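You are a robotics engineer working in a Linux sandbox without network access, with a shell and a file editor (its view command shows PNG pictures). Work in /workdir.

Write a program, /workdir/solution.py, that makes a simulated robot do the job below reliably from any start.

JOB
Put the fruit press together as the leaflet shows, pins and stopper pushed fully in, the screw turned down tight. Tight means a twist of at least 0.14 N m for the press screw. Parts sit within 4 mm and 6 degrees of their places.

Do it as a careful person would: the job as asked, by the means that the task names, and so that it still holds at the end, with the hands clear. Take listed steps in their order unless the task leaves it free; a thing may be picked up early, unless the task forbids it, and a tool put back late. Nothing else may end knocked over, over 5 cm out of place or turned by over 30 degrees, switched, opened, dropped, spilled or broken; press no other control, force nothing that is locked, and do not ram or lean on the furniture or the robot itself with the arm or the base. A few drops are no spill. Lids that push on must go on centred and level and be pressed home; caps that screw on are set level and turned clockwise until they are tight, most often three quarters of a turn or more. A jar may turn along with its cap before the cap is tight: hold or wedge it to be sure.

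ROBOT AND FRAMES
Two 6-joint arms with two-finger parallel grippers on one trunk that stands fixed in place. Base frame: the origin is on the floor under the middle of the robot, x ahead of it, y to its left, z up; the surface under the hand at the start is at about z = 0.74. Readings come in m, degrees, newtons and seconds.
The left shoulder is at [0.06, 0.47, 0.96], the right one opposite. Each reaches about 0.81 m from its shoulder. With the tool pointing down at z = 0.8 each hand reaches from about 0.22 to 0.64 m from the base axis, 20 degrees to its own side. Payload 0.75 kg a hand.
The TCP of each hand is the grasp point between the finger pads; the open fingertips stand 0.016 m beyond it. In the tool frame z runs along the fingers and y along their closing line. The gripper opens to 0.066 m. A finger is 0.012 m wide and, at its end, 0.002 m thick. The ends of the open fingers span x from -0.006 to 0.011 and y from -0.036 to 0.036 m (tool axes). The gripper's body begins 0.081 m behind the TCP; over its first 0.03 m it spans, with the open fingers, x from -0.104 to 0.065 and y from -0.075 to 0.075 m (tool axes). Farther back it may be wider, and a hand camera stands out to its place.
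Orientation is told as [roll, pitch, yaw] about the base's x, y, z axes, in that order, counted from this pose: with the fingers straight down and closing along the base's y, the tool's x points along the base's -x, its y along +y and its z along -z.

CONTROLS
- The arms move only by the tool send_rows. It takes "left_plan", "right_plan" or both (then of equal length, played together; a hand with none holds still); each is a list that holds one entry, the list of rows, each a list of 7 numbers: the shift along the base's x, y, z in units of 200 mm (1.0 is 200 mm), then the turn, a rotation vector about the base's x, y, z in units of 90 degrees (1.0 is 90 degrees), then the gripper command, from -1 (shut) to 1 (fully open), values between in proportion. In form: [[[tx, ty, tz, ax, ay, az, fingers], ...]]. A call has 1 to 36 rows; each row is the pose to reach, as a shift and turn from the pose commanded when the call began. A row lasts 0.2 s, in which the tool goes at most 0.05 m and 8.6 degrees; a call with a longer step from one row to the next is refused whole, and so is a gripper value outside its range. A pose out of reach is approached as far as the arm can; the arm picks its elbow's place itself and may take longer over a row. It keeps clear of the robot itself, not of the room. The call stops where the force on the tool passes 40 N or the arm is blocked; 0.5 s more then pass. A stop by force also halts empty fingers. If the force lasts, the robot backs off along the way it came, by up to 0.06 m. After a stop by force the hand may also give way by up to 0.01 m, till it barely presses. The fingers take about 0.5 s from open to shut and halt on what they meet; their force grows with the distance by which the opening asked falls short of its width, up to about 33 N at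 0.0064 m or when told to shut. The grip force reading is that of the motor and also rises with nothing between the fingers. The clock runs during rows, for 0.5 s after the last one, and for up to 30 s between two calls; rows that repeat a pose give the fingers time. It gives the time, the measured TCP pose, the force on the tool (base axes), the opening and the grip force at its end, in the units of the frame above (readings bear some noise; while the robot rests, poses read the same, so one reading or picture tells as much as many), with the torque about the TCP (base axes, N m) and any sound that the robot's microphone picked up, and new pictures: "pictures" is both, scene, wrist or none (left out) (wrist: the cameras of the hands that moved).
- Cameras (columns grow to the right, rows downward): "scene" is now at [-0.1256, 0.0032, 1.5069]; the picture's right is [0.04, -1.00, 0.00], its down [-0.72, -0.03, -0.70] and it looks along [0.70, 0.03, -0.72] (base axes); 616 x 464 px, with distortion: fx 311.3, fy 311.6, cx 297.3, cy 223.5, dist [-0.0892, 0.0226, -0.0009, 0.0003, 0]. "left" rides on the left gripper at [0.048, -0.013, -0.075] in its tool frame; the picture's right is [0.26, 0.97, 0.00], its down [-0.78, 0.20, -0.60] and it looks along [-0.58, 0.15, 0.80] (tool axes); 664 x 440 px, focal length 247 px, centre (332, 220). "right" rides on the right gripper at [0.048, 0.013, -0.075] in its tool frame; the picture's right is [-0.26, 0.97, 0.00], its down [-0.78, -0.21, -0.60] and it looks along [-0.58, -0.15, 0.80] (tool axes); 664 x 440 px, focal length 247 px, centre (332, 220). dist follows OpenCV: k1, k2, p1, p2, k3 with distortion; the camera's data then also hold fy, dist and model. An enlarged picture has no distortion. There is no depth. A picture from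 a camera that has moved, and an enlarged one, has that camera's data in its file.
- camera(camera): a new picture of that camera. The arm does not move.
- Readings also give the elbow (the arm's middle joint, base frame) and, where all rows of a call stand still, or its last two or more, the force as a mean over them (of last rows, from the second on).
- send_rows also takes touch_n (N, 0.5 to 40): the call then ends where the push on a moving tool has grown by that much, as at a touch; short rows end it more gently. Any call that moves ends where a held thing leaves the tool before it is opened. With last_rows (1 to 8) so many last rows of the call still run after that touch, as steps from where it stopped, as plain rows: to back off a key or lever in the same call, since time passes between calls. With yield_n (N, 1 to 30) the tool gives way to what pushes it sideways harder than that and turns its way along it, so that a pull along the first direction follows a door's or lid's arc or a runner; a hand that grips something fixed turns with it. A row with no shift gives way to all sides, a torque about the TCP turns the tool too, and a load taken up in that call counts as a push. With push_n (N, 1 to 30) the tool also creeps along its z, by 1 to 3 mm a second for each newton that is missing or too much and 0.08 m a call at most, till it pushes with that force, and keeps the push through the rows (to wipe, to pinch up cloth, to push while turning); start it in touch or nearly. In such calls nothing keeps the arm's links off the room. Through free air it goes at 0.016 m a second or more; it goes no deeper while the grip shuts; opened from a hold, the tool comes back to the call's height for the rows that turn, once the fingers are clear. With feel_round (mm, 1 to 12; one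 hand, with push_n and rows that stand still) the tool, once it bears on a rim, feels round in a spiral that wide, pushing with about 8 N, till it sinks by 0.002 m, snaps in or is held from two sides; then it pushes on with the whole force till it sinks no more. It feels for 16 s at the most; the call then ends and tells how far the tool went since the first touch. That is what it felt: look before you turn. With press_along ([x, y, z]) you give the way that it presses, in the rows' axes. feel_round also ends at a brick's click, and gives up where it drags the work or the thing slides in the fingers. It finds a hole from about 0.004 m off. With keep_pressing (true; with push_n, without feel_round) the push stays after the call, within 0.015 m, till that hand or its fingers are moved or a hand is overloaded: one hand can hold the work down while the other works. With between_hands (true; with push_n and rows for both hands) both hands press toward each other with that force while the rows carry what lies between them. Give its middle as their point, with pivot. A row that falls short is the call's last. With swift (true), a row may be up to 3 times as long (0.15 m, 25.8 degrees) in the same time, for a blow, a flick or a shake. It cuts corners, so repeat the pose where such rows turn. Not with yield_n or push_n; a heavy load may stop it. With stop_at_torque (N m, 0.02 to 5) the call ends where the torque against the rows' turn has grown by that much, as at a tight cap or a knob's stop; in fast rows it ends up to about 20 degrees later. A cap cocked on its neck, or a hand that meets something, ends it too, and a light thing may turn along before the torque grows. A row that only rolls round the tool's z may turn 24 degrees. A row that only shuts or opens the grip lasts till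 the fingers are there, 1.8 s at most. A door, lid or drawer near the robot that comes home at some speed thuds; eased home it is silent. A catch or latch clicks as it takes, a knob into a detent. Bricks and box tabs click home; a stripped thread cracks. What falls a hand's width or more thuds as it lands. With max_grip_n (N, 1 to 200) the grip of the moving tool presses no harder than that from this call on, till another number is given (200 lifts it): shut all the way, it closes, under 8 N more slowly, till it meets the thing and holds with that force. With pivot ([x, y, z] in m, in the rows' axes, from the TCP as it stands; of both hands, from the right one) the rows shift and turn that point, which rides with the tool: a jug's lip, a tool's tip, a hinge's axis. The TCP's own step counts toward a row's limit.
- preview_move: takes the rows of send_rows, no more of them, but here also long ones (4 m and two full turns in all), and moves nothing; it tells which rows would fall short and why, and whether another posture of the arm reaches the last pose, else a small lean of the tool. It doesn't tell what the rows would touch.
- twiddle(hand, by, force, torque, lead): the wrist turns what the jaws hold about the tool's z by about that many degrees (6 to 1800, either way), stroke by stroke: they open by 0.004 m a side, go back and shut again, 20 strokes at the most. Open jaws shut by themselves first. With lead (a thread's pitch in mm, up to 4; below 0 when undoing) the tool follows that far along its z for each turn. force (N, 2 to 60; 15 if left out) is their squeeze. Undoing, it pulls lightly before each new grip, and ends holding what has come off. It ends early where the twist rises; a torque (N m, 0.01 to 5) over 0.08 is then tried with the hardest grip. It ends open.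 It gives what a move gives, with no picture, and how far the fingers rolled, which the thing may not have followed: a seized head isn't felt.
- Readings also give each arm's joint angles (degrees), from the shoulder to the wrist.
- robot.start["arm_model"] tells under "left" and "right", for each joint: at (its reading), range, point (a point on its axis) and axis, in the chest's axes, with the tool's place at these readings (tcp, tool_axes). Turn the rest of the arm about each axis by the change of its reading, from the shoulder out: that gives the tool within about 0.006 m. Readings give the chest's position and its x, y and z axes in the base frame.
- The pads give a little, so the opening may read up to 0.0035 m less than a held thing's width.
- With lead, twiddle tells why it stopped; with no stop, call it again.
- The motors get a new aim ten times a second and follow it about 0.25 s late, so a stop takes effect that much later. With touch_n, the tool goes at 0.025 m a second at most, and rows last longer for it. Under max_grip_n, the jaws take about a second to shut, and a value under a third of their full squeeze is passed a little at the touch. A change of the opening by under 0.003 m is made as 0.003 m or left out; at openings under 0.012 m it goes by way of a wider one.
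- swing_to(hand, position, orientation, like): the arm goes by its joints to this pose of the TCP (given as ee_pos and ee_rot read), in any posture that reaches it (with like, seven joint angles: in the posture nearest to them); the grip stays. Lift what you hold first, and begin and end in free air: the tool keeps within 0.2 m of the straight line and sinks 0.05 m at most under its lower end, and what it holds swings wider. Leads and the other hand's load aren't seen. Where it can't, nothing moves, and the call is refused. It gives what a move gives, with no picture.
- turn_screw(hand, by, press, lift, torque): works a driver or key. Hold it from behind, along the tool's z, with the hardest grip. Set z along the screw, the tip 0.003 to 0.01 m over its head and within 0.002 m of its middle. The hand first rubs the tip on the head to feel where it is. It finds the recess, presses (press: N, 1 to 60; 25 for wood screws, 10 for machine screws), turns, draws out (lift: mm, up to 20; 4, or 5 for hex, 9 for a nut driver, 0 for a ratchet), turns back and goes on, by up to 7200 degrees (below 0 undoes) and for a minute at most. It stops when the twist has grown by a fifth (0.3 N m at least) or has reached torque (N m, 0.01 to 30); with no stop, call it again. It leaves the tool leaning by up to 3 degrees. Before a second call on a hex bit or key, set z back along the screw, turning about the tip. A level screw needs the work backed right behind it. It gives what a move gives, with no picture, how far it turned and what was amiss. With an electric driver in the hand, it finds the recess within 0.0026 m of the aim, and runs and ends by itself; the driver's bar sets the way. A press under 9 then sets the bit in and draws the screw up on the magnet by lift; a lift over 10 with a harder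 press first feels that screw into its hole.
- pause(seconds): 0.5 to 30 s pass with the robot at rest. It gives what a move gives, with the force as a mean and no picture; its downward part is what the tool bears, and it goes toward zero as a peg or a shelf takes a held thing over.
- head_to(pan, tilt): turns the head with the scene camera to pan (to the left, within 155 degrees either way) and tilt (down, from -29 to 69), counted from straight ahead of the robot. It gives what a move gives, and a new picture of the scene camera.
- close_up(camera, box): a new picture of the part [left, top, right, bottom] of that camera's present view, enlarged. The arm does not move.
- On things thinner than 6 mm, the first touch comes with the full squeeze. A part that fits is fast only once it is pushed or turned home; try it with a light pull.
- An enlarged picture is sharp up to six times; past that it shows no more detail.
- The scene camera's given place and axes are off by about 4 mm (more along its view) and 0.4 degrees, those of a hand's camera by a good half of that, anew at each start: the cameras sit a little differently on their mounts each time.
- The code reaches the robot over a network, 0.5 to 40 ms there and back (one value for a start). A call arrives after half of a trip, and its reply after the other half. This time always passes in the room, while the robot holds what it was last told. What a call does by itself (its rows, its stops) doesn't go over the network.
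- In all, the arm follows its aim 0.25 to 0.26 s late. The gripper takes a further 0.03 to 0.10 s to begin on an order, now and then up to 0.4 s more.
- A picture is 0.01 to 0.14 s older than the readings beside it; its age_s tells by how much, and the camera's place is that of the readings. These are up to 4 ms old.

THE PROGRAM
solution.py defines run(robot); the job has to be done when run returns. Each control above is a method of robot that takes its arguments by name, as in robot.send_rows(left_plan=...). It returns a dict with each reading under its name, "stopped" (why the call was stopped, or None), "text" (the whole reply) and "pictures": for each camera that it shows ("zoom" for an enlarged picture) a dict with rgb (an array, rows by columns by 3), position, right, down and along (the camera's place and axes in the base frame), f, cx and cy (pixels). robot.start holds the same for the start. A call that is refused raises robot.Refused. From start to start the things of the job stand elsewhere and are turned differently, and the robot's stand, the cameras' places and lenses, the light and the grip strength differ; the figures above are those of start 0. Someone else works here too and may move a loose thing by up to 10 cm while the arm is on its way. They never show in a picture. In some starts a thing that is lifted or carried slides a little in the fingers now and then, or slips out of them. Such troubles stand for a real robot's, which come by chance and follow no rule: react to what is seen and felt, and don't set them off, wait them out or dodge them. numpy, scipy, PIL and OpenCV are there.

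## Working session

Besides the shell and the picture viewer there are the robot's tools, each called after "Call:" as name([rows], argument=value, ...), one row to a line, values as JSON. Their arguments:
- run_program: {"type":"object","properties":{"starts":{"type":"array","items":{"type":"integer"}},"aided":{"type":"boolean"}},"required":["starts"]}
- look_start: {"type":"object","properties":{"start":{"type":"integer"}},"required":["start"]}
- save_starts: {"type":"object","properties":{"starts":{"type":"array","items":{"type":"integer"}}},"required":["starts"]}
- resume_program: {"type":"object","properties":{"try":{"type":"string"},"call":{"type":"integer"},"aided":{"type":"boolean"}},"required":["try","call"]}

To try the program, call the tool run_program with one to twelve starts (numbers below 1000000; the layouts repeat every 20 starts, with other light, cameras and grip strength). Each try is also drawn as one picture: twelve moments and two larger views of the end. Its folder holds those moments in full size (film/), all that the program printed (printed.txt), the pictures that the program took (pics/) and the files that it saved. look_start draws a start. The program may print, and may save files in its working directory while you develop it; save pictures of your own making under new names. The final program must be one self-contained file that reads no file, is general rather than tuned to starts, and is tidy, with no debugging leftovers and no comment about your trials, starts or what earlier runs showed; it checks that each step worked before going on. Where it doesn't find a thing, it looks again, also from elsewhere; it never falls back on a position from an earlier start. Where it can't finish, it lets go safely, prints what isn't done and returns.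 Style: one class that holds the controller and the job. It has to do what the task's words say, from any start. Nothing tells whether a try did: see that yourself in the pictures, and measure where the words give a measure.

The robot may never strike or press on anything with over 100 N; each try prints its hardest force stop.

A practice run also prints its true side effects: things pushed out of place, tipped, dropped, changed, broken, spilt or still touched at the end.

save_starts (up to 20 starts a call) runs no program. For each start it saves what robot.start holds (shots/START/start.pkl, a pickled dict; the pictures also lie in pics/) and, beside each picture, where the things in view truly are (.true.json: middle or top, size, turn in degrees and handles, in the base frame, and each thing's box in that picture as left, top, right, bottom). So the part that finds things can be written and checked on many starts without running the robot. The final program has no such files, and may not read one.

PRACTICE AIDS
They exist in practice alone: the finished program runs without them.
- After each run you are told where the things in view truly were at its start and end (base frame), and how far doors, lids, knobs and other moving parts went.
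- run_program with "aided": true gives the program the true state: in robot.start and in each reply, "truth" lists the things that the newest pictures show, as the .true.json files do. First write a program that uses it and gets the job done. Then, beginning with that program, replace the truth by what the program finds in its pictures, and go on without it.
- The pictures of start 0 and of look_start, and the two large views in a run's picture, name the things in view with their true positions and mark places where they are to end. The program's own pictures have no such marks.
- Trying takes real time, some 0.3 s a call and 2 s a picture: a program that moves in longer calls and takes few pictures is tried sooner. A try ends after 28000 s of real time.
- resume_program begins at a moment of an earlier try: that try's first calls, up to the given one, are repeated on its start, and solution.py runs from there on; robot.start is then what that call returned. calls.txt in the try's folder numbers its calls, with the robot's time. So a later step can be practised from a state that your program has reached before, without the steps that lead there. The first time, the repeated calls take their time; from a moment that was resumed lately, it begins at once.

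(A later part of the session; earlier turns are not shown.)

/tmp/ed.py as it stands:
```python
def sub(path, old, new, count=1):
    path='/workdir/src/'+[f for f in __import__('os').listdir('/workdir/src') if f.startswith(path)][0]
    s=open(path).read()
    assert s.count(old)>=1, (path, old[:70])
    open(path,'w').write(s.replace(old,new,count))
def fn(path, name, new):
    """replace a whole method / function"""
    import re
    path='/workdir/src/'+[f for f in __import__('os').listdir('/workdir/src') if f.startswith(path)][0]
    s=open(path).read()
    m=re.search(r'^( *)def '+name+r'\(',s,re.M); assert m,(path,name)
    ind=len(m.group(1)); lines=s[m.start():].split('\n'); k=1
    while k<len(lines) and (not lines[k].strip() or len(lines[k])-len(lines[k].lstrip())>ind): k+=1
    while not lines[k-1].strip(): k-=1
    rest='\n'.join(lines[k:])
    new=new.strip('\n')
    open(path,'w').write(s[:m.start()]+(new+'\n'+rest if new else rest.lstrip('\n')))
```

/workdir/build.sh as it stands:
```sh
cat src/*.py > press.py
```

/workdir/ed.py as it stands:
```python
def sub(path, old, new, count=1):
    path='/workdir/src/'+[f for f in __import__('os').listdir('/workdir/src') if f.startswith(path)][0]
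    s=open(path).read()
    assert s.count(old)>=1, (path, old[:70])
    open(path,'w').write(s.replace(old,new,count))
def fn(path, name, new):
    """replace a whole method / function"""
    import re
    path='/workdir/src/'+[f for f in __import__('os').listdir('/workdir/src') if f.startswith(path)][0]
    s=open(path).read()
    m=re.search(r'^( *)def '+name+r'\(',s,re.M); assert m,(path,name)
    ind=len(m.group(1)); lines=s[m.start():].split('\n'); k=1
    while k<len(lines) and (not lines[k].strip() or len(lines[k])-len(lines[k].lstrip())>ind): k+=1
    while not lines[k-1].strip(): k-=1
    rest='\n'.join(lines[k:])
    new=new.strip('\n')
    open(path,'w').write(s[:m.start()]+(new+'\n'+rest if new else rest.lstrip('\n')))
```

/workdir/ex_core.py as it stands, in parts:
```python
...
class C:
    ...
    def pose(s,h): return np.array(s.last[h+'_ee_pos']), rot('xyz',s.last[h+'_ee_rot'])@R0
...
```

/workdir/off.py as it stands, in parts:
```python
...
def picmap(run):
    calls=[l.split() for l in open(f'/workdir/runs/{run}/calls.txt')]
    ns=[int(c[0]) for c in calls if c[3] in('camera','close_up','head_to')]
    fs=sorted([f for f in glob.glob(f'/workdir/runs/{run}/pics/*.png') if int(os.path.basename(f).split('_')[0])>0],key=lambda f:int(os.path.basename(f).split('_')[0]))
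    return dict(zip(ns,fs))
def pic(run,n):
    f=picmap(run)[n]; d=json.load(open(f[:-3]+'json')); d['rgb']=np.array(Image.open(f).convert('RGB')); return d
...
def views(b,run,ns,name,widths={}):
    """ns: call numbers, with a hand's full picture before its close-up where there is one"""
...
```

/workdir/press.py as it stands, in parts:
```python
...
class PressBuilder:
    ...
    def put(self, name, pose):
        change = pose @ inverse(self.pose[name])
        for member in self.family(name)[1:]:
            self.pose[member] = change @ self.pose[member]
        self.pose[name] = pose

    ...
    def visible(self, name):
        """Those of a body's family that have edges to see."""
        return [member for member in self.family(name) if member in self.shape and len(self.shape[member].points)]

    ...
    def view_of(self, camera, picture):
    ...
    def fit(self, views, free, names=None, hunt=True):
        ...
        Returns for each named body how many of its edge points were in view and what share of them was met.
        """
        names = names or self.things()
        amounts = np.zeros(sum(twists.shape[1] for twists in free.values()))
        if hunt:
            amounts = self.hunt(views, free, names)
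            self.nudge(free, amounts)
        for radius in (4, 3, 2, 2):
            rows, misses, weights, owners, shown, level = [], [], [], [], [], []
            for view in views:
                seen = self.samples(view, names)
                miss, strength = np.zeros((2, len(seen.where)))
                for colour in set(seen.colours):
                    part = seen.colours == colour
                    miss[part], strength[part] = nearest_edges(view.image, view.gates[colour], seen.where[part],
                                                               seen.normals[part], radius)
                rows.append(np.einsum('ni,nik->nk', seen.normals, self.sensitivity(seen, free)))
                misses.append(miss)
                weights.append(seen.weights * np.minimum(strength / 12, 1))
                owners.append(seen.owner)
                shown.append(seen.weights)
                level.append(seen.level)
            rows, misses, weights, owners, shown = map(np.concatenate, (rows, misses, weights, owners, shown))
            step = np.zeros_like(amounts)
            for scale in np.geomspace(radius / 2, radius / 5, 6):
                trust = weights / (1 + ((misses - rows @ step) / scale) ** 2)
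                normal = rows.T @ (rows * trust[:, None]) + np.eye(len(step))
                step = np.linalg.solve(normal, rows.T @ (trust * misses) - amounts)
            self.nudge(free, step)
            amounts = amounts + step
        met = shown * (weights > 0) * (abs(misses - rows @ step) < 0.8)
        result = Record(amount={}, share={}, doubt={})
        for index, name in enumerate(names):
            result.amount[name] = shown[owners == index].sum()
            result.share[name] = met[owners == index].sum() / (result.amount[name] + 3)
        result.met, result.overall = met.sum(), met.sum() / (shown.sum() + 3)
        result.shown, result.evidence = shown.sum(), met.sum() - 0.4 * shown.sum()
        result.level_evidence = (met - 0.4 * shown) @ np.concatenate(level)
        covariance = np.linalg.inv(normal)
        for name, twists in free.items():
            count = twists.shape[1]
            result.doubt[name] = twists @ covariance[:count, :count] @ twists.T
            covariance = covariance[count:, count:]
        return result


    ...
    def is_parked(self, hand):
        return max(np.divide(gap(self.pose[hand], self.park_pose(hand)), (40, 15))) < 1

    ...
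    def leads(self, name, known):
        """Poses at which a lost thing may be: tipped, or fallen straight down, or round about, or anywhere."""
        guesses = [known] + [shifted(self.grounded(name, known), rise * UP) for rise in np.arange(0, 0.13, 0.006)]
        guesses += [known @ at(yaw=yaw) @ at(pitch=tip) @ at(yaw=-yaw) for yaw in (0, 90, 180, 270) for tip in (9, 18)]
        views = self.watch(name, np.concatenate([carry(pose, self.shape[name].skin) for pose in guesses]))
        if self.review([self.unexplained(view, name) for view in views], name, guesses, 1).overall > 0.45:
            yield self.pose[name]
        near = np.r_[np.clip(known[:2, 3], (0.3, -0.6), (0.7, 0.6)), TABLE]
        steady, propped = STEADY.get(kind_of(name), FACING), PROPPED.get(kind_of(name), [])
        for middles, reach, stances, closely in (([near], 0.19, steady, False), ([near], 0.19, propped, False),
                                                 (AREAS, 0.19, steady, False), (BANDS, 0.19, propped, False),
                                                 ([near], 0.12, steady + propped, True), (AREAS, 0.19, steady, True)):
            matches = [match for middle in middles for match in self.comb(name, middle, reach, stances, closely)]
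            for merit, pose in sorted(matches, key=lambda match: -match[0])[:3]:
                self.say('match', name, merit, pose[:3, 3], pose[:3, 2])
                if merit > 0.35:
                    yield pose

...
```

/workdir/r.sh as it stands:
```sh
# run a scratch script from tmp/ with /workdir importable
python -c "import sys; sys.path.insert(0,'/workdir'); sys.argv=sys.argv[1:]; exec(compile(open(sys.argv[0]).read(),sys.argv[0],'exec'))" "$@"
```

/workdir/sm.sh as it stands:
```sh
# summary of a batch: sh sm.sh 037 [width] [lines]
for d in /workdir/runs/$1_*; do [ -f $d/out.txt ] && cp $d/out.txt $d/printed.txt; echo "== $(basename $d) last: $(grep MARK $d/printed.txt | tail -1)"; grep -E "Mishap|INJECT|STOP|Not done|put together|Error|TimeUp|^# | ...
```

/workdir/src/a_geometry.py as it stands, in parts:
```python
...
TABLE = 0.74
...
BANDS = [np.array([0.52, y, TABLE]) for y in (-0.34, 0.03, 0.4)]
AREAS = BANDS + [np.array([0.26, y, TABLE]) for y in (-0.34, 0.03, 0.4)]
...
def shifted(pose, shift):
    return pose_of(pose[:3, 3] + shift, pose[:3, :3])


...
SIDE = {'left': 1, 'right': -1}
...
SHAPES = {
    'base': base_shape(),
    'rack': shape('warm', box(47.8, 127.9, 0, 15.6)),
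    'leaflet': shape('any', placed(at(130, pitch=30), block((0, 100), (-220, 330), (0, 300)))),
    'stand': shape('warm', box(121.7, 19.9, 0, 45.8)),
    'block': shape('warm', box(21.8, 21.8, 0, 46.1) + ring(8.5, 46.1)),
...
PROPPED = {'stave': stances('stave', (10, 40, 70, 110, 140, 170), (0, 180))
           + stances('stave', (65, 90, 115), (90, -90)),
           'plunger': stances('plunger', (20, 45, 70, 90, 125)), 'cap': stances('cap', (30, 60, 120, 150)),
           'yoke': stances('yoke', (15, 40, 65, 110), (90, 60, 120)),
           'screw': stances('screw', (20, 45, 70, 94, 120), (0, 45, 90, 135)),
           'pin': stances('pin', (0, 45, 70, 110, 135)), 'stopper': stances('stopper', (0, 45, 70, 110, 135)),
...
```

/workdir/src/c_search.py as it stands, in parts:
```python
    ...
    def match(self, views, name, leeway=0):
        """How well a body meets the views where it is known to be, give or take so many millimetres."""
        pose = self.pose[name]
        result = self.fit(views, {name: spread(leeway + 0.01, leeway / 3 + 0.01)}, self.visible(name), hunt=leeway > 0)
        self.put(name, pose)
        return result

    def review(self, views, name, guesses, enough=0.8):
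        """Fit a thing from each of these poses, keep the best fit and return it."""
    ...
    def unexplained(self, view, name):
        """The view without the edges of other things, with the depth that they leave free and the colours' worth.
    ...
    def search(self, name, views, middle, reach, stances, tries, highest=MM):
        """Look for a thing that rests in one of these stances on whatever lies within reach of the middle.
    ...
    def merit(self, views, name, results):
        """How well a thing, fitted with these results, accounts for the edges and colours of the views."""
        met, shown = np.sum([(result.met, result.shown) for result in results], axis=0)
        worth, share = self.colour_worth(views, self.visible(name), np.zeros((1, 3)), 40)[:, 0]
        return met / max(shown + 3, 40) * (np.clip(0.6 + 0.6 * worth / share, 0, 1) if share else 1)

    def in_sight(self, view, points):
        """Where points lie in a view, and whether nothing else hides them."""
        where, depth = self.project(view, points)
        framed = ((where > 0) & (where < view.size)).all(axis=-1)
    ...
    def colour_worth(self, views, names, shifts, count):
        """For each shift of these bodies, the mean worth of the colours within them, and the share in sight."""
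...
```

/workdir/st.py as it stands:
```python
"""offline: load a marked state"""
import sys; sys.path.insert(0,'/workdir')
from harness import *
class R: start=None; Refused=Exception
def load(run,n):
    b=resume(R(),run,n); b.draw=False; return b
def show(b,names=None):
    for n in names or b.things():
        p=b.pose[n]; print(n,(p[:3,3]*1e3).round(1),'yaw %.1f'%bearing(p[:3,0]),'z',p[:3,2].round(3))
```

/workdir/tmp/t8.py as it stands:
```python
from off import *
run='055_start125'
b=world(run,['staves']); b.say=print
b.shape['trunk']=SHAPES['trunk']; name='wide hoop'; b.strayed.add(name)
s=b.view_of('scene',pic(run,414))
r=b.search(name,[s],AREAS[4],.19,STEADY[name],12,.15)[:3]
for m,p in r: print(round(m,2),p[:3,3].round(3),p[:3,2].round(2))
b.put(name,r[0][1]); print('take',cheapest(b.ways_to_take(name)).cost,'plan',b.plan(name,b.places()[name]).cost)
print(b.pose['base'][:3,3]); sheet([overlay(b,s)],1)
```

```bash
cd /workdir; grep -H "recognise" runs/0*/out.txt | sed -e 's#runs/##; s#/out.txt##' | awk '{m=0; for(i=1;i<=NF;i++) if ($i ~ /^0\.[0-9]+$/) {m=$i; break}; if (m>0.36) print}' | cut -c1-170 | grep -v "^056.*hoop" | tail -120
```

```text
050_start0:160 recognise cap 0.503 0.503 75.096 0.49/42 0.53/52 0.44/51 [ 0.48 -0.24  0.74] [0.03 0.02 1.  ]
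050_start1:75 recognise plunger 0.559 0.559 368.987 0.64/194 0.35/230 0.69/232 [ 0.45 -0.14  0.74] [ 0. -0.  1.]
050_start1:90 recognise plunger 0.703 0.703 464.122 0.72/192 0.72/230 0.67/232 [ 0.45 -0.15  0.74] [0. 0. 1.]
050_start1:165 recognise cap 0.542 0.542 77.9 0.41/37 0.56/52 0.58/51 [ 0.53 -0.29  0.74] [-0.02  0.02  1.  ]
050_start2:83 recognise plunger 0.591 0.591 177.445 0.55/171 0.63/125 0.00/0 [ 0.39 -0.02  0.79] [-0.93 -0.19 -0.3 ]
050_start2:161 recognise cap 0.622 0.622 86.539 0.59/33 0.62/52 0.54/51 [ 0.52 -0.26  0.74] [-0.   -0.04  1.  ]
050_start3:78 recognise plunger 0.454 0.454 174.22 0.38/176 0.26/67 0.62/137 [ 0.32 -0.07  0.79] [-0.1  -0.95 -0.3 ]
050_start3:149 recognise plunger 0.423 0.423 145.773 0.45/174 0.14/34 0.45/134 [ 0.32 -0.07  0.79] [-0.1  -0.95 -0.31]
050_start3:213 recognise plunger 0.384 0.384 149.122 0.15/177 0.40/74 0.66/133 [ 0.32 -0.07  0.79] [-0.11 -0.95 -0.28]
050_start3:231 recognise plunger 0.497 0.497 170.0 0.62/173 0.71/35 0.23/130 [ 0.32 -0.07  0.8 ] [-0.1  -0.94 -0.32]
052_start82:81 recognise plunger 0.816 0.83/231 0.87/195 0.73/220 [ 0.47 -0.12  0.74] [0. 0. 1.]
052_start82:164 recognise cap 0.599 0.65/52 0.44/38 0.60/52 [ 0.52 -0.19  0.74] [0.01 0.01 1.  ]
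052_start85:79 recognise plunger 0.627 0.58/174 0.61/167 0.69/112 [ 0.53 -0.11  0.79] [-0.29 -0.91 -0.29]
052_start85:182 recognise cap 0.608 0.69/52 0.33/36 0.65/52 [ 0.42 -0.24  0.74] [0.02 0.01 1.  ]
052_start85:359 recognise cap 0.598 0.72/51 0.41/36 0.53/37 [ 0.34 -0.    0.74] [-0.04 -0.01  1.  ]
052_start85:485 recognise pin 0 0.799 0.77/45 0.68/58 0.85/59 [ 0.54 -0.05  0.77] [ 0.84 -0.54  0.  ]
052_start85:518 recognise pin 0 0.763 0.71/61 0.69/57 0.82/59 [ 0.54 -0.05  0.77] [ 0.85 -0.52 -0.  ]
052_start85:550 recognise pin 0 0.747 0.80/37 0.62/54 0.76/58 [ 0.54 -0.05  0.77] [ 0.93 -0.37 -0.01]
052_start85:578 recognise pin 0 0.709 0.75/36 0.53/47 0.76/59 [ 0.54 -0.06  0.77] [ 0.86 -0.5  -0.01]
052_start88:76 recognise plunger 0.785 0.86/232 0.77/194 0.71/231 [ 0.43 -0.12  0.74] [0. 0. 1.]
052_start88:161 recognise cap 0.492 0.43/4 0.38/62 0.56/65 [ 0.45 -0.06  0.76] [ 0.05 -0.06 -1.  ]
052_start88:168 recognise cap 0.51 0.33/3 0.51/37 0.47/44 [ 0.45 -0.06  0.74] [-0.07  0.05  1.  ]
052_start88:283 recognise cap 0.518 0.67/66 0.31/55 0.49/74 [ 0.34 -0.    0.76] [ 0.04  0.01 -1.  ]
052_start88:296 recognise cap 0.56 0.65/74 0.39/58 0.56/74 [ 0.34 -0.    0.76] [ 0.03  0.01 -1.  ]
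052_start88:435 recognise pin 0 0.594 0.30/7 0.60/57 0.85/43 [ 0.53 -0.01  0.77] [-0.54  0.84  0.01]
052_start88:479 recognise pin 0 0.695 0.14/4 0.74/57 0.63/42 [0.5  0.01 0.77] [-0.7   0.71  0.01]
052_start88:507 recognise pin 0 0.787 0.79/39 0.72/60 0.77/40 [0.48 0.04 0.77] [-0.7   0.72  0.01]
052_start88:611 recognise pin 1 0.705 0.00/0 0.62/61 0.76/56 [ 0.47 -0.07  0.75] [1.   0.   0.01]
052_start94:62 recognise pin 0 0.745 0.84/46 0.65/56 0.68/54 [ 0.62 -0.18  0.75] [ 1.  0. -0.]
052_start94:97 recognise plunger 0.672 0.67/199 0.58/172 0.75/164 [ 0.45 -0.09  0.79] [-0.65 -0.7  -0.3 ]
052_start94:179 recognise cap 0.585 0.57/74 0.47/60 0.66/64 [ 0.53 -0.11  0.76] [ 0.04  0.02 -1.  ]
052_start94:244 recognise cap 0.538 0.72/44 0.27/61 0.61/74 [ 0.42 -0.01  0.76] [ 0.03  0.04 -1.  ]
052_start94:251 recognise cap 0.541 0.68/44 0.37/62 0.56/74 [ 0.42 -0.01  0.76] [ 0.01  0.04 -1.  ]
052_start94:395 recognise pin 0 0.767 0.81/53 0.61/57 0.81/46 [ 0.58 -0.17  0.75] [ 0.99  0.11 -0.01]
052_start94:473 recognise pin 1 0.764 0.85/50 0.57/61 0.82/49 [ 0.51 -0.2   0.75] [-1.   -0.01  0.01]
052_start94:530 recognise pin 1 0.771 0.71/61 0.77/61 0.76/49 [ 0.35 -0.    0.75] [ 1.    0.   -0.02]
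053_start81:107 recognise stave 4 0.921 0.77/10 0.91/82 0.85/36 [0.71 0.45 0.74] [ 0.54 -0.84  0.02]
053_start81:200 recognise stave 6 0.875 0.92/83 0.69/64 0.92/70 [0.66 0.4  0.76] [ 0. -0.  1.]
053_start81:289 recognise stave 2 0.847 0.90/85 0.63/64 0.90/78 [0.63 0.3  0.76] [ 0. -0.  1.]
053_start81:360 recognise stave 0 0.952 0.93/92 0.93/81 0.93/69 [0.64 0.52 0.75] [ 0.94 -0.34 -0.  ]
053_start81:471 recognise stave 4 0.885 0.78/78 0.93/79 0.86/25 [0.7  0.42 0.75] [ 0.55 -0.84 -0.  ]
053_start81:499 recognise stave 4 0.934 0.89/85 0.94/79 0.86/19 [0.7  0.42 0.75] [ 0.36 -0.93 -0.  ]
053_start81:522 recognise stave 4 0.907 0.86/82 0.90/82 0.86/18 [0.71 0.41 0.75] [ 0.33 -0.95 -0.01]
053_start81:545 recognise stave 4 0.904 0.85/76 0.90/82 0.87/20 [0.7  0.42 0.75] [ 0.41 -0.91 -0.  ]
053_start81:568 recognise stave 4 0.675 0.62/70 0.68/73 0.66/23 [0.69 0.44 0.75] [ 0.58 -0.81 -0.  ]
053_start81:592 recognise stave 4 0.38 0.72/73 0.11/79 0.27/28 [0.76 0.36 0.74] [-0.71  0.69  0.13]
053_start81:603 recognise stave 4 0.907 0.82/78 0.93/79 0.89/25 [0.7  0.43 0.75] [ 0.6 -0.8 -0. ]
053_start81:630 recognise stave 4 0.915 0.84/74 0.93/79 0.87/20 [0.7  0.43 0.75] [ 0.43 -0.9  -0.  ]
053_start81:654 recognise stave 4 0.912 0.90/77 0.88/79 0.83/20 [0.7  0.41 0.75] [ 0.44 -0.9  -0.  ]
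053_start81:681 recognise stave 4 0.915 0.84/78 0.93/79 0.88/22 [0.7  0.43 0.75] [ 0.46 -0.89 -0.  ]
053_start83:76 recognise stave 3 0.896 0.65/19 0.94/79 0.79/25 [0.72 0.11 0.74] [-0.01  1.    0.03]
053_start83:202 recognise stave 5 0.41 0.26/100 0.64/89 0.30/68 [0.73 0.52 0.75] [-0.19  0.98 -0.03]
053_start83:216 recognise stave 5 0.383 0.56/91 0.18/80 0.35/56 [0.71 0.63 0.76] [ 0.38 -0.91 -0.16]
053_start83:227 recognise stave 5 0.67 0.83/94 0.33/83 0.80/70 [0.73 0.52 0.76] [-0.17  0.99 -0.02]
053_start83:257 recognise stave 6 0.924 0.91/89 0.95/79 0.84/75 [0.54 0.3  0.76] [ 1.   0.1 -0. ]
053_start83:287 recognise stave 7 0.788 0.76/30 0.81/86 0.40/11 [0.68 0.27 0.75] [ 0.99 -0.02  0.13]
053_start83:410 recognise stave 3 0.727 0.59/18 0.73/77 0.40/2 [0.71 0.11 0.74] [-0.01  1.    0.02]
053_start83:437 recognise stave 3 0.894 0.71/17 0.90/78 0.40/2 [0.72 0.11 0.74] [-0.01  1.    0.03]
053_start83:463 recognise stave 3 0.849 0.65/16 0.87/77 0.25/1 [0.72 0.11 0.74] [-0.01  1.    0.04]
053_start86:198 recognise stave 7 0.514 0.00/0 0.52/61 0.40/16 [0.69 0.19 0.77] [ 0.31 -0.95 -0.07]
053_start86:227 recognise stave 6 0.884 0.92/45 0.82/80 0.77/10 [0.71 0.28 0.75] [-0.04  1.    0.  ]
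053_start86:261 recognise stave 2 0.763 0.91/88 0.77/88 0.81/16 [0.71 0.24 0.76] [-0.55  0.84  0.05]
053_start87:74 recognise stave 3 0.885 0.80/77 0.94/71 0.85/75 [0.61 0.23 0.77] [-0.98 -0.04 -0.17]
053_start87:139 recognise stave 2 0.887 0.89/84 0.83/74 0.88/77 [0.57 0.31 0.75] [-0.89  0.46  0.  ]
053_start87:173 recognise stave 0 0.87 0.81/86 0.90/78 0.84/89 [0.58 0.41 0.75] [-0.95 -0.32  0.08]
053_start87:391 recognise stave 6 0.926 0.89/90 0.94/67 0.89/92 [0.6  0.41 0.76] [-0.98 -0.13 -0.15]
054_start101:168 recognise stave 5 0.943 0.91/51 0.91/57 0.91/40 [0.68 0.48 0.75] [0.65 0.76 0.  ]
054_start101:199 recognise stave 6 0.924 0.89/58 0.91/90 0.83/20 [0.75 0.29 0.75] [-0.21  0.98  0.01]
054_start101:258 recognise stave 7 0.835 0.79/49 0.83/89 0.39/1 [0.69 0.19 0.75] [ 0.7   0.71 -0.01]
054_start101:415 recognise stave 6 0.924 0.90/100 0.92/90 0.81/18 [0.75 0.31 0.75] [-0.18  0.98  0.01]
054_start101:444 recognise stave 6 0.954 0.94/100 0.92/89 0.90/26 [0.74 0.32 0.75] [-0.16  0.99  0.  ]
054_start101:473 recognise stave 6 0.953 0.92/100 0.94/89 0.92/47 [0.75 0.36 0.75] [-0.15  0.99  0.  ]
054_start101:501 recognise stave 6 0.953 0.93/100 0.92/89 0.95/54 [0.74 0.37 0.75] [-0.15  0.99  0.  ]
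054_start101:531 recognise stave 6 0.962 0.94/100 0.93/89 0.95/59 [0.74 0.37 0.75] [-0.16  0.99  0.  ]
054_start101:560 recognise stave 6 0.962 0.95/100 0.92/89 0.95/58 [0.74 0.37 0.75] [-0.16  0.99  0.  ]
054_start101:587 recognise stave 6 0.969 0.95/95 0.95/89 0.94/56 [0.74 0.38 0.75] [-0.18  0.98  0.  ]
054_start101:615 recognise stave 6 0.962 0.94/95 0.93/89 0.95/56 [0.74 0.38 0.75] [-0.2   0.98  0.  ]
054_start101:646 recognise stave 6 0.962 0.96/87 0.93/89 0.92/50 [0.73 0.39 0.75] [-0.2   0.98  0.  ]
054_start101:673 recognise stave 6 0.967 0.97/86 0.93/89 0.93/54 [0.73 0.39 0.75] [-0.24  0.97  0.  ]
054_start101:702 recognise stave 6 0.95 0.94/82 0.92/89 0.91/43 [0.73 0.4  0.75] [-0.26  0.97  0.  ]
054_start101:729 recognise stave 6 0.931 0.93/80 0.88/90 0.91/48 [0.72 0.4  0.75] [-0.26  0.96  0.  ]
054_start101:757 recognise stave 6 0.943 0.92/83 0.91/90 0.92/59 [0.72 0.41 0.75] [-0.27  0.96  0.  ]
054_start101:784 recognise stave 6 0.919 0.93/80 0.82/90 0.95/59 [0.72 0.41 0.75] [-0.28  0.96  0.  ]
054_start101:813 recognise stave 6 0.894 0.87/78 0.82/90 0.95/57 [0.72 0.41 0.75] [-0.31  0.95  0.  ]
054_start101:842 recognise stave 6 0.894 0.84/82 0.86/90 0.93/64 [0.73 0.42 0.75] [-0.4   0.92  0.  ]
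054_start101:874 recognise stave 6 0.906 0.94/84 0.84/90 0.87/65 [0.73 0.42 0.75] [-0.45  0.89  0.  ]
054_start101:902 recognise stave 6 0.909 0.91/81 0.87/91 0.88/71 [0.73 0.43 0.75] [-0.53  0.85  0.  ]
054_start101:930 recognise stave 6 0.927 0.95/88 0.86/91 0.92/81 [0.73 0.44 0.75] [-0.53  0.85  0.  ]
054_start101:959 recognise stave 6 0.923 0.96/90 0.86/91 0.89/80 [0.73 0.45 0.75] [-0.57  0.82  0.  ]
054_start101:987 recognise stave 6 0.916 0.92/87 0.85/91 0.91/77 [0.73 0.45 0.75] [-0.59  0.81  0.  ]
054_start101:1016 recognise stave 6 0.938 0.97/85 0.86/91 0.93/76 [0.73 0.45 0.75] [-0.6  0.8  0. ]
054_start101:1043 recognise stave 6 0.936 0.96/86 0.87/91 0.92/75 [0.72 0.45 0.75] [-0.61  0.79  0.  ]
054_start101:1074 recognise stave 6 0.922 0.96/89 0.86/91 0.89/77 [0.72 0.46 0.75] [-0.61  0.79  0.  ]
054_start101:1101 recognise stave 6 0.91 0.91/87 0.85/91 0.91/75 [0.72 0.46 0.75] [-0.64  0.77  0.  ]
054_start101:1125 recognise stave 6 0.916 0.90/88 0.86/91 0.94/76 [0.72 0.46 0.75] [-0.67  0.74  0.  ]
054_start101:1150 recognise stave 6 0.912 0.89/88 0.86/91 0.92/74 [0.72 0.47 0.75] [-0.7   0.72  0.  ]
054_start101:1268 recognise stave 7 0.525 0.70/25 0.59/87 0.33/3 [0.76 0.25 0.75] [-0.7  -0.72 -0.01]
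054_start101:1303 recognise stave 7 0.902 0.87/36 0.88/90 0.57/3 [0.68 0.18 0.75] [ 0.71  0.71 -0.01]
054_start101:1330 recognise stave 7 0.923 0.90/26 0.90/92 0.57/3 [0.68 0.18 0.75] [ 0.71  0.7  -0.01]
054_start101:1357 recognise stave 7 0.929 0.90/27 0.91/92 0.57/3 [0.68 0.18 0.75] [ 0.71  0.7  -0.  ]
054_start103:109 recognise stave 5 0.916 0.88/38 0.90/82 0.84/35 [0.69 0.41 0.75] [ 0.52 -0.86  0.01]
054_start103:141 recognise stave 6 0.551 0.51/36 0.62/77 0.40/46 [0.73 0.46 0.75] [ 0.25 -0.97  0.07]
054_start103:298 recognise stave 5 0.694 0.72/71 0.65/66 0.67/32 [0.63 0.32 0.76] [ 0.72  0.69 -0.04]
054_start103:313 recognise stave 6 0.542 0.46/78 0.62/79 0.50/51 [0.74 0.35 0.77] [-0.19  0.98 -0.01]
054_start106:172 recognise stave 5 0.841 0.75/89 0.94/66 0.79/71 [0.67 0.4  0.76] [-0.99 -0.11  0.  ]
054_start106:244 recognise stave 6 0.913 0.87/80 0.91/93 0.89/62 [0.74 0.39 0.74] [0.51 0.01 0.86]
054_start106:354 recognise stave 7 0.372 0.25/60 0.42/91 0.45/3 [0.68 0.24 0.77] [-0.37 -0.91  0.2 ]
054_start106:365 recognise stave 7 0.858 0.81/73 0.87/93 0.60/5 [0.68 0.24 0.76] [-0.38 -0.86  0.34]
054_start106:552 recognise stave 7 0.809 0.81/66 0.82/94 0.14/5 [0.68 0.24 0.76] [-0.42 -0.85  0.32]
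054_start106:605 recognise stave 7 0.84 0.84/65 0.81/94 0.25/1 [0.68 0.24 0.76] [-0.43 -0.84  0.32]
054_start106:633 recognise stave 7 0.808 0.89/62 0.73/95 0.00/0 [0.68 0.24 0.76] [-0.46 -0.83  0.32]
054_start106:685 recognise stave 7 0.764 0.83/64 0.69/93 0.00/0 [0.68 0.25 0.76] [-0.5  -0.8   0.32]
054_start106:721 recognise stave 7 0.607 0.42/56 0.71/92 0.00/0 [0.62 0.16 0.79] [ 0.52  0.82 -0.23]
054_start106:748 recognise stave 7 0.812 0.88/62 0.75/94 0.00/0 [0.68 0.25 0.76] [-0.53 -0.79  0.31]
054_start106:775 recognise stave 7 0.638 0.48/61 0.72/91 0.00/0 [0.68 0.25 0.76] [-0.54 -0.8   0.27]
054_start106:806 recognise stave 7 0.873 0.92/76 0.80/93 0.25/1 [0.68 0.25 0.76] [-0.63 -0.73  0.27]
056_start119:120 recognise pin 1 0.749 0.25/1 0.74/59 0.00/0 [0.22 0.04 0.75] [-0.5   0.87  0.  ]
056_start122:136 recognise pin 1 0.674 0.68/54 0.64/60 0.00/0 [ 0.23 -0.07  0.75] [-0.25 -0.97  0.05]
056_start122:186 recognise pin 1 0.727 0.53/45 0.73/57 0.81/59 [0.41 0.05 0.75] [-0.23  0.97  0.  ]
056_start125:159 recognise pin 1 0.681 0.37/8 0.71/61 0.00/0 [0.22 0.01 0.75] [-0.5  -0.86 -0.03]
```

```bash
cd /workdir; cat src/g_job.py | sed -n 230,399p; cat harness.py | head -90
```

```text
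    def move(self, name, place):
        """Take a part to a place and leave it there. Returns the hand that did it."""
        plan = self.plan(name, place)
        if plan.cost > 30:
            self.work_free(name)
            plan = self.plan(name, place)
        if plan.cost > 30:
            self.restage(name, place)
            plan = self.plan(name, place)
        if plan.cost < np.inf:
            self.say('>>', name, plan.hand, plan.cost, plan.grasp.pose[:3, 3] * 1e3, plan.grasp.pose[:3, 2], plan.grasp.bother)
        self.take(name, plan)
        self.leave(plan.hand, place)
        self.tried[plan.key] -= 1
        return plan.hand

    def has_entered(self, name, place):
        """Whether a part stands in the way that leads into its place."""
        short, aside, lean = self.shortfall(name, place)
        return aside < 5 and lean < 12 and -3 < short < (place.depth + place.lead) / MM - 2

    def shortfall(self, name, place):
        """How far a part is short of its place and how far beside it, in millimetres, and by how much it leans."""
        miss = (place.pose - self.pose[name])[:3, 3] / MM
        lean = np.degrees(np.linalg.norm(np.cross(place.pose[:3, 2], self.pose[name][:3, 2])))
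        return miss @ place.axis, np.linalg.norm(np.cross(miss, place.axis)), lean

    def push_in(self, name, place, force):
        """Push a part that is short of its place: a pin is gripped for that, others are pressed down from above."""
        if place.axis @ UP > -0.5:
            plan = self.plan(name, place)
            self.say('regrip', name, plan.cost)
            self.grip(name, plan)
            self.push_home(plan.hand, place)
            self.let_go(plan.hand)
            self.tried[plan.key] -= 0.9
            return plan.hand
        skin = self.bounds(name)
        top = skin[skin[:, 2] > skin[:, 2].max() - 0.002]
        points = top[::len(top) // 6 + 1] if 'hoop' in name else [top.mean(axis=0)]
        return self.poke(name, self.homed(name, place), points, -UP, force, place.snug)

    def sight_seat(self, name, place, hand=None):
        """Fit a part on its way into its place, with a hand that is near it or else with a clear view.

        Returns the share of its edges that were met.
        """
        if hand:
            views = [self.look(hand), *self.watch(name)]
            self.locate_hand(hand, views, {name: self.looseness(name)})
        else:
            self.clear_view()
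            self.put(name, self.homed(name, place))
            views = self.watch(name)
        guesses = postures(kind_of(name), self.pose[name])
        guesses += [shifted(guesses[0], -out * place.axis)
                    for out in np.arange(0, place.depth + place.lead + 0.004, 0.005)]
        share = self.review(views, name, guesses).overall
        self.say('<< seat', name, hand, 'share %.2f short %.1f aside %.1f lean %.1f' % (share, *self.shortfall(name, place)))
        return share

    def press_in(self, name, place, hand):
        """See that a part sits in its place, and push it there if need be. A hand before a pin would hide it."""
        for force in (2, 4, 7, 10, None):
            seen = place.axis @ UP < -0.5 and self.sight_seat(name, place, hand) > 0.55
            if not (seen or self.sight_seat(name, place) > 0.4) or self.shortfall(name, place)[1] > 8:
                self.lost.add(name)
                raise RuntimeError(f'the {name} is not seen in its place')
            if self.shortfall(name, place)[0] < 2.8:
                return
            if force:
                hand = self.push_in(name, place, force)
        raise RuntimeError(f'the {name} does not go fully in')

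    def bring(self, name, place):
        """Bring a part into its place. One that has got there half way is taken anew if it can be, else pushed on."""
        if self.has_entered(name, place) and (self.shortfall(name, place)[0] < 2 or self.plan(name, place).cost > 30):
            place.pose, hand = self.homed(name, place), 'left'
        else:
            hand = self.move(name, place)
        self.press_in(name, place, hand)
        self.done[name] = place
        self.mark(name)

    def build(self):
        """Do the job. After a mishap, take stock and go on from what is there, unless it keeps failing at one step."""
        failures = Counter()
        while max(failures.values(), default=0) < ATTEMPTS:
            try:
                self.prepare(sum(failures.values()))
                self.assemble()
                print('The press is put together.')
                return
            except (RuntimeError, ValueError, self.robot.Refused) as mishap:
                print(f'Mishap: {mishap}.')
                failures[len(self.undone())] += 1
                self.mark('mishap')
        for step in (self.free_hands, self.free_hands, self.clear_view):
            with suppress(RuntimeError, ValueError, self.robot.Refused):
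                step()
        print('Not done:', ', '.join(self.undone()) or 'the last check')

    def assemble(self):
        """Go through the leaflet's steps that are not done yet."""
        self.set_staves()
        for name in STEPS:
            if name not in self.done:
                self.take_stock()
                if name in ('wide hoop', 'narrow hoop', 'plunger'):
                    self.straighten()
                self.bring(name, self.places()[name])
        if not self.tight:
            self.tighten()
            self.mark('tight')
        self.stand_yoke_up()
        for name in sorted(self.shaken):
            self.press_in(name, self.done[name], self.push_in(name, self.done[name], 0))
            self.shaken.discard(name)
        if 'stopper' not in self.done:
            self.bring('stopper', self.places()['stopper'])
        self.take_stock()

    def put_away(self, hand):
        """Put down what the hand holds at the first spot that it can get it to, at worst just as it hangs."""
        arm = self.arms[hand]
        name = arm.holds
        if self.lift(hand, arm.way_back):
            with suppress(RuntimeError):
                self.lost.add(name)
                self.sight_load(hand, 2)
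                self.lost.discard(name)
        if not self.grips(hand) or self.room(self.bounds(name), self.obstacles(hand)) < -0.003:
            self.let_go(hand)
        else:
            stances = [stance for stance in STEADY[kind_of(name)] if abs(stance[1, 2]) < 0.01]
            hanging = [rested(kind_of(name), at(yaw=yaw) @ self.pose[name]) for yaw in (0, 45, -45)]
            for spot in chain(self.spots(name, stances), self.spots(name, hanging)):
                if spot.depth and (name in self.lost or self.tried[name] > 1):
                    continue
                if self.way_to_unload(hand, spot).cost < 30:
                    self.tried[name] += 1
                    self.leave(hand, spot)
                    break
            else:
                raise RuntimeError(f'there is no spot for the {name}')
        self.lost.add(name)

    def free_hands(self):
        for hand, arm in self.arms.items():
            if arm.holds:
                self.put_away(hand)

    def prepare(self, attempt):
        """Get to know the table and the hands, unless that is done; then make sure of where everything is."""
        if not self.ready:
            for hand in SIDE:
                self.wake(hand)
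            self.survey(attempt)
            for hand in SIDE:
                self.calibrate(hand)
                self.park(hand)
            self.ready = True
        self.free_hands()
        self.take_stock()
        self.mark('ready')

    def undone(self):
        return [name for name in PARTS if name not in self.done] + ['tightening the screw'] * (not self.tight)

"""practice harness: logs calls, draws fits, saves state"""
import sys,os,pickle,time,traceback
sys.path.insert(0,'/workdir')
import press
from press import *
from dv import overlay
from PIL import Image
np.set_printoptions(precision=2,suppress=True,linewidth=200)
S6=np.array([1e3]*3+[57.3]*3)
LIMIT=1400
class TimeUp(Exception): pass
class Rob:
    def __init__(s,r,n=0): s.r=r; s.n=n; s.start=r.start; s.Refused=r.Refused; s.last=r.start; s.truth={}; s.t0=time.process_time(); s.log=[]; s.moves=[]
    def __getattr__(s,k):
        f=getattr(s.r,k)
        def g(**kw):
            if time.process_time()-s.t0>LIMIT: raise TimeUp()
            r=f(**kw); s.n+=1
            if 'left_ee_pos' in r:
                s.last=r
                if r['stopped']: print('#',s.n,'STOP',r['stopped'])
                for l in r['text'].split('\n'):
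                    if any(w in l for w in('sound','heard','click','thud','crack','short','slip')): print('#',s.n,l[:150])
            if 'truth' in r: s.truth=r['truth']
            s.log.append((s.n,k,r.get('text')))
            return r
        return g
class Dev(PressBuilder):
    draw=True
    def fit(s,views,free,names=None,hunt=True):
        top=sys._getframe(1).f_code.co_name not in('search','review','match','watch') and not(sys._getframe(1).f_code.co_name=='sight' and len(free)==1)
        if top and s.draw: pre=pickle.dumps((s.pose,s.parent,free,names,hunt,[(v.camera,v.f,v.centre,v.n) for v in views]))
        r=PressBuilder.fit(s,views,free,names,hunt)
        if top and s.draw:
            os.makedirs('fits',exist_ok=True); s.k=getattr(s,'k',0)+1
            open(f'fits/{views[-1].n:04d}_{s.k}.pkl','wb').write(pre)
            for v in views: Image.fromarray(overlay(s,v,names)).save(f'fits/{v.n:04d}.jpg',quality=88)
        return r
    def review(s,views,name,guesses,*a):
        r=PressBuilder.review(s,views,name,guesses,*a)
        if s.draw:
            os.makedirs('fits',exist_ok=True)
            for v in views: Image.fromarray(overlay(s,v)).save(f'fits/{v.n:04d}.jpg',quality=88)
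        return r
    def say(s,*w): print(s.robot.n,*[(x*S6).round(1) if isinstance(x,np.ndarray) and x.shape==(6,) else (round(x,3) if isinstance(x,float) else x) for x in w])
    def follow(s,hand,path,*a,**k):
        arm=s.arms[hand]; q0=arm.joints; tr=arm.trim.copy(); r=PressBuilder.follow(s,hand,path,*a,**k)
        s.robot.moves.append(dict(n=s.robot.n,hand=hand,q0=q0,path=np.array(path),q=arm.joints,trim=tr,holds=arm.holds,free=(a[0] if a else k.get('push')) is None,force=arm.force)); return r
    def sight(s,hand,name,*a,**k):
        h0=s.pose[hand]; p0=s.pose[name]; s.views=[]
        ok=PressBuilder.sight(s,hand,name,*a,**k); r=s.last_sight
        if s.draw:
            for v in s.views: Image.fromarray(overlay(s,v)).save(f'fits/{v.n:04d}.jpg',quality=88)
        s.say('  sight',name,'all %.2f part %.2f/%d'%(r.overall,r.share[name],r.amount[name]),'hand',twist_between(h0,s.pose[hand]),'part',twist_between(p0,s.pose[name]),'w %.1f'%(s.arms[hand].width*1e3)); return ok
    def view_of(s,c,p):
        v=PressBuilder.view_of(s,c,p); v.n=s.robot.n; s.views=getattr(s,'views',[])[-3:]+[v]; return v
    def truth(s,name):
        """truth of the thing nearest to the model's, against the model (both relative to the base)"""
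        T=s.robot.truth
        if isinstance(T,dict): T=T.get('things',[])
        if not T: return
        off=s.pose['base'][:3,3]-(.585,.05,.74); sk=SHAPES[kind_of(name)].skin
        mid=carry(s.pose[name],((sk.min(0)+sk.max(0))/2)[None])[0]-off
        t=min(T,key=lambda t:np.linalg.norm(np.array(t['centre'])-mid))
        print('   TRUTH',name,t['name'],(np.array(t['centre'])*1e3).round(1),t['yaw'],t['tilt'],'model',(mid*1e3).round(1))
    def mark(s,tag):
        d={k:v for k,v in s.__dict__.items() if k not in('robot','views') and not callable(v)}
        pickle.dump((d,s.robot.n,s.robot.start),open(f'state_{s.robot.n}.pkl','wb')); print('== MARK',tag,s.robot.n,'t',s.robot.last['time_s'],'cpu %d'%(time.process_time()-s.robot.t0))
def fresh(robot): return Dev(Rob(robot))
def resume(robot,run,n):
    import glob
    d,n,start=pickle.load(open(glob.glob(f'/workdir/runs/{run:03d}_*/state_{n}.pkl')[0] if isinstance(run,int) else f'/workdir/runs/{run}/state_{n}.pkl','rb'))
    b=Dev.__new__(Dev); b.__dict__.update(d); b.robot=Rob(robot,n); b.robot.start=start
    for name in b.things(): b.shape[name]=SHAPES[kind_of(name)]
    for k,v in dict(tried=Counter(),lost=set(),strayed=set(),shaken=set(),ready=True,tight=False).items(): b.__dict__.setdefault(k,v)
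    b.parent["leaflet"]="rack"
    b.add('trunk',SHAPES['trunk'],np.eye(4))
    if int(str(run)[:3])<42:
        for n in ('pin 0','pin 1','stopper'):
            b.pose[n]=b.pose[n]@at(z=35)
            if not isinstance(b.done,list) and n in b.done: b.done[n].pose=b.done[n].pose@at(z=35)
    if isinstance(b.done,list): b.done={n:(b.places()[n] if n in b.places() else b.slots()[k]) for k,n in enumerate(b.done)}
    for n,p in b.places().items():
        if n not in b.done and b.shortfall(n,p)[1]<6 and abs(b.shortfall(n,p)[0])<6: b.done[n]=p
    for h,a in b.arms.items():
        for f in (1,-1): b.shape[f'{h} finger {f}']=finger_shape(f)
        b.shape[h]=hand_shape(SIDE[h]); b.shape[h+' upper arm']=SHAPES['upper arm']; b.shape[h+' forearm']=SHAPES['forearm']
        if h+' grip' not in b.pose: b.add(h+' grip',None,b.pose[h],h)
        a.__dict__.setdefault('adrift',False); a.__dict__.setdefault('post',None); a.__dict__.setdefault("way_back",UP); a.__dict__.setdefault('held_width',a.width)
        if a.trim.ndim>1: a.trim=a.trim[0]*.3
```

```bash
cd /workdir; cat > tmp/e90.py <<'EOF'
from ed import *
sub('b', """            rows, misses, weights, owners, shown, level = [], [], [], [], [], []
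""", """            rows, misses, weights, owners, shown, level, rare = [], [], [], [], [], [], []
""")
sub('b', """                level.append(seen.level)
""", """                level.append(seen.level)
                rare.append(rarity(seen.normals, seen.weights))
""")
sub('b', """        result.level_evidence = (met - 0.4 * shown) @ np.concatenate(level)
""", """        result.level_evidence = (met - 0.4 * shown) @ np.concatenate(level)
        result.met_all_round = met @ np.concatenate(rare)
""")
sub('c', '''        """How well a thing, fitted with these results, accounts for the edges and colours of the views."""
        met, shown = np.sum([(result.met, result.shown) for result in results], axis=0)
        worth, share = self.colour_worth(views, self.visible(name), np.zeros((1, 3)), 40)[:, 0]
        return met / max(shown + 3, 40) * (np.clip(0.6 + 0.6 * worth / share, 0, 1) if share else 1)
''', '''        """How well a thing, fitted with these results, accounts for the edges and colours of the views.

        Without a colour to tell it by, it could be taken for a seam of the table, so edges of all directions count alike.
        """
        met, all_round, shown = np.sum([(one.met, one.met_all_round, one.shown) for one in results], axis=0)
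        worth, share = self.colour_worth(views, self.visible(name), np.zeros((1, 3)), 40)[:, 0]
        return (met * np.clip(0.6 + 0.6 * worth / share, 0, 1) if share else all_round) / max(shown + 3, 40)
''')
sub('e', """        for middles, reach, stances, closely in (([near], 0.19, steady, False), ([near], 0.19, propped, False),
                                                 (AREAS, 0.19, steady, False), (BANDS, 0.19, propped, False),
""", """        for middles, reach, stances, closely in (([near], 0.19, steady, False), (AREAS, 0.19, steady, False),
                                                 ([near], 0.19, propped, False), (BANDS, 0.19, propped, False),
""")
EOF
sh r.sh tmp/e90.py; grep -n "^def " src/a_geometry.py | tail -40; grep -n -A22 "^def nearest_edges" src/a_geometry.py; ls runs/056_start125 runs/056_start125/fits | head -40; sed -n 1,12p runs/056_start125/calls.txt | cut -c1-100
```

```text
115:def links(hand, joints):
129:def jacobian(arm, point=None):
135:def solve_arm(hand, pose):
152:def joint_give(arm, force, point):
157:def joint_play(arm, weight=0.0):
169:def lines(corners, closed=False):
180:def ring(radius, z, half_angle=180):
189:def frame(half_x, half_y, z):
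193:def barrel(radius, low, high):
198:def tube(radius, low, high, bore=-1000):
203:def block(x, y, z):
209:def box(half_x, half_y, low, high):
214:def rod(radius, low, high):
218:def placed(pose, features):
222:def shape(colour, features, tint=None, tinted=None):
264:def base_shape():
280:def stave_shape():
297:def hoop_shape(colour, outer, inner, height):
302:def yoke_shape():
314:def screw_shape():
321:def peg(shank):
326:def cradle_shape():
337:def finger_shape(side):
355:def hand_shape(side):
385:def grasps(width, opening, place, headings, tilts, bother=0.0, reach=0, rolls=(0, 180)):
432:def rested(kind, pose):
438:def stances(kind, pitches, spins=(0,)):
444:def twins(kind, pose):
453:def postures(kind, pose):
475:def seat(pose, depth, least, play, axis=-UP, lead=0, most=None, turns=None, snug='', tries=6):
487:def squared(meant, tool):
493:def cheapest(options):
497:def kind_of(name):
501:def distances(points, frames, sizes):
511:def crossings(points, eye, frames, sizes):
532:def hidden(points, eye, frames, sizes):
539:def colour_masks(rgb):
548:def edge_distances(rgb, gate):
566:def pixels(image, where):
572:def nearest_edges(image, gate, where, normals, radius):
572:def nearest_edges(image, gate, where, normals, radius):
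573-    """How far along each normal the likeliest edge lies, and how strong it is."""
574-    offsets = np.arange(-radius - 1, radius + 1.01, 0.5)
575-    scan = where[:, None] + offsets[:, None] * normals[:, None]
576-    profile = 0
577-    for aside in (-1.5, 0, 1.5):
578-        line = (scan + aside * normals[:, None, ::-1] * (1, -1)).astype(np.float32)
579-        profile = profile + cv2.remap(image, line[..., 0], line[..., 1], cv2.INTER_LINEAR) / 3
580-    slope = np.linalg.norm(profile[:, 2:] - profile[:, :-2], axis=2)
581-    before, middle, after = slope[:, :-2], slope[:, 1:-1], slope[:, 2:]
582-    peaks = (middle >= before) & (middle > after) & (middle > 2.5) & pixels(gate, scan[:, 2:-2])
583-    merit = peaks * np.sqrt(np.minimum(middle, 30)) * np.exp(-1.4 * (offsets[2:-2] / radius) ** 2)
584-    best = np.arange(len(where)), merit.argmax(axis=1)
585-    fine = 0.25 * (before - after)[best] / np.minimum((before - 2 * middle + after)[best], -1e-6)
586-    return offsets[2:-2][best[1]] + np.clip(fine, -0.3, 0.3), middle[best] * peaks[best]
587-
runs/056_start125:
calls.txt
film
film.png
fits
log.pkl
moves.pkl
out.txt
pics
printed.txt
solution.py
state_100.pkl
state_199.pkl
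state_219.pkl
state_267.pkl
state_288.pkl
state_44.pkl
state_81.pkl

runs/056_start125/fits:
0009.jpg
0010.jpg
0011.jpg
0012.jpg
0013.jpg
0014.jpg
0015.jpg
0016.jpg
0017.jpg
0017_1.pkl
0017_2.pkl
0020.jpg
0020_3.pkl
0020_4.pkl
0020_5.pkl
0023.jpg
0023_6.pkl
0023_7.pkl
0023_8.pkl
0026.jpg
1 1.8 s send_rows
2 4.0 s swing_to
3 5.5 s send_rows
4 8.1 s swing_to
5 9.2 s head_to
6 9.2 s close_up
7 9.2 s close_up
8 9.3 s close_up
9 39.3 s close_up
10 39.3 s close_up
11 39.4 s close_up
12 39.4 s close_up
```

```bash
cd /workdir; cat >> src/a_geometry.py <<'EOF'

def rarity(normals, weights):
    """Factors on the weights of edge points by which each direction of edge counts alike. Their mean is one."""
    spanned = normals.T @ (normals * weights[:, None])
    factors = ((normals @ np.linalg.inv(spanned + (0.02 * weights.sum() + 0.1) * np.eye(2))) * normals).sum(axis=1)
    return factors * weights.sum() / (factors @ weights + 1e-9)

EOF
python - <<'EOF'
s=open('/workdir/src/a_geometry.py').read()
s=s.replace("peaks[best]\n\n\ndef rarity","peaks[best]\n\ndef rarity").replace("peaks[best]\n\ndef rarity","peaks[best]\n\n\ndef rarity")
open('/workdir/src/a_geometry.py','w').write(s)
EOF
tail -14 src/a_geometry.py; sh build.sh
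cat > tmp/t9.py <<'EOF'
from st import *
from off import *
print({k:(v.colour,v.tint) for k,v in SHAPES.items()})
def trial(run,state,ns,pose,name='wide hoop'):
    b=load(run,state); b.say=print
    for h in SIDE: b.arms[h].post=b.pose[h] if b.is_parked(h) else None
    b.put(name,pose); vs=views(b,run,ns,name); vs=[b.unexplained(v,name) for v in vs]
    b.review(vs,name,[pose]+[shifted(pose,np.random.normal(0,.004,3)) for _ in range(8)],1)
    each=[b.match([v],name,1) for v in vs]
    print(run,['%.2f/%.2f/%d'%(o.overall,o.met_all_round/(o.shown+3),o.shown) for o in each],b.merit(vs,name,each),b.pose[name][:3,3])
run='056_start125'
print([(n,os.path.basename(f)) for n,f in picmap(run).items() if 228<n<252])
p=load(run,267).pose['wide hoop']
trial(run,219,[244,246,247,249,250],p)
b=load(run,219); name='wide hoop'
s=b.view_of('scene',pic(run,232))
for m,q in b.search(name,[s],np.r_[.56,.06,TABLE],.19,PROPPED[name],12,.15)[:3]: print(round(m,2),q[:3,3].round(3),q[:3,2].round(2))
EOF
timeout 300 sh r.sh tmp/t9.py; timeout 200 sh r.sh tmp/t8.py
```

```text
    before, middle, after = slope[:, :-2], slope[:, 1:-1], slope[:, 2:]
    peaks = (middle >= before) & (middle > after) & (middle > 2.5) & pixels(gate, scan[:, 2:-2])
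    merit = peaks * np.sqrt(np.minimum(middle, 30)) * np.exp(-1.4 * (offsets[2:-2] / radius) ** 2)
    best = np.arange(len(where)), merit.argmax(axis=1)
    fine = 0.25 * (before - after)[best] / np.minimum((before - 2 * middle + after)[best], -1e-6)
    return offsets[2:-2][best[1]] + np.clip(fine, -0.3, 0.3), middle[best] * peaks[best]


def rarity(normals, weights):
    """Factors on the weights of edge points by which each direction of edge counts alike. Their mean is one."""
    spanned = normals.T @ (normals * weights[:, None])
    factors = ((normals @ np.linalg.inv(spanned + (0.02 * weights.sum() + 0.1) * np.eye(2))) * normals).sum(axis=1)
    return factors * weights.sum() / (factors @ weights + 1e-9)

{'base': ('red', 'red'), 'rack': ('warm', 'warm'), 'leaflet': ('any', 'any'), 'stand': ('warm', 'warm'), 'block': ('warm', 'warm'), 'cradle': ('warm', 'warm'), 'stave': ('warm', 'warm'), 'wide hoop': ('any', 'any'), 'narrow hoop': ('any', 'any'), 'plunger': ('warm', 'warm'), 'cap': ('warm', 'brass'), 'yoke': ('red', 'red'), 'screw': ('any', 'red'), 'pin': ('any', 'brass'), 'stopper': ('warm', 'warm'), 'trunk': ('any', 'any'), 'upper arm': ('any', 'any'), 'forearm': ('any', 'any')}
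[(229, '261_zoom.png'), (230, '263_zoom.png'), (231, '264_zoom.png'), (232, '265_zoom.png'), (233, '266_zoom.png'), (234, '267_zoom.png'), (235, '268_zoom.png'), (238, '272_right.png'), (239, '273_zoom.png'), (240, '274_zoom.png'), (241, '275_zoom.png'), (244, '278_zoom.png'), (246, '280_left.png'), (247, '281_zoom.png'), (248, '282_zoom.png'), (249, '283_right.png'), (250, '284_zoom.png')]
   hand right 246 0.61
   hand right 249 0.82
056_start125 ['0.82/0.51/155', '0.00/0.00/0', '0.27/0.17/134'] 0.35823040714555704 [0.71 0.01 0.78]
0.6 [0.64 0.17 0.86] [-0.22  0.97  0.02]
0.54 [0.65 0.19 0.85] [ 0.22 -0.97 -0.02]
0.52 [0.61 0.19 0.87] [ 0.22 -0.97 -0.03]
0.76 [0.25 0.   0.74] [0. 0. 1.]
0.75 [0.25 0.   0.74] [0. 0. 1.]
0.42 [0.26 0.   0.74] [0. 0. 1.]
take 0.0 plan 0.0
[0.58 0.04 0.74]
```

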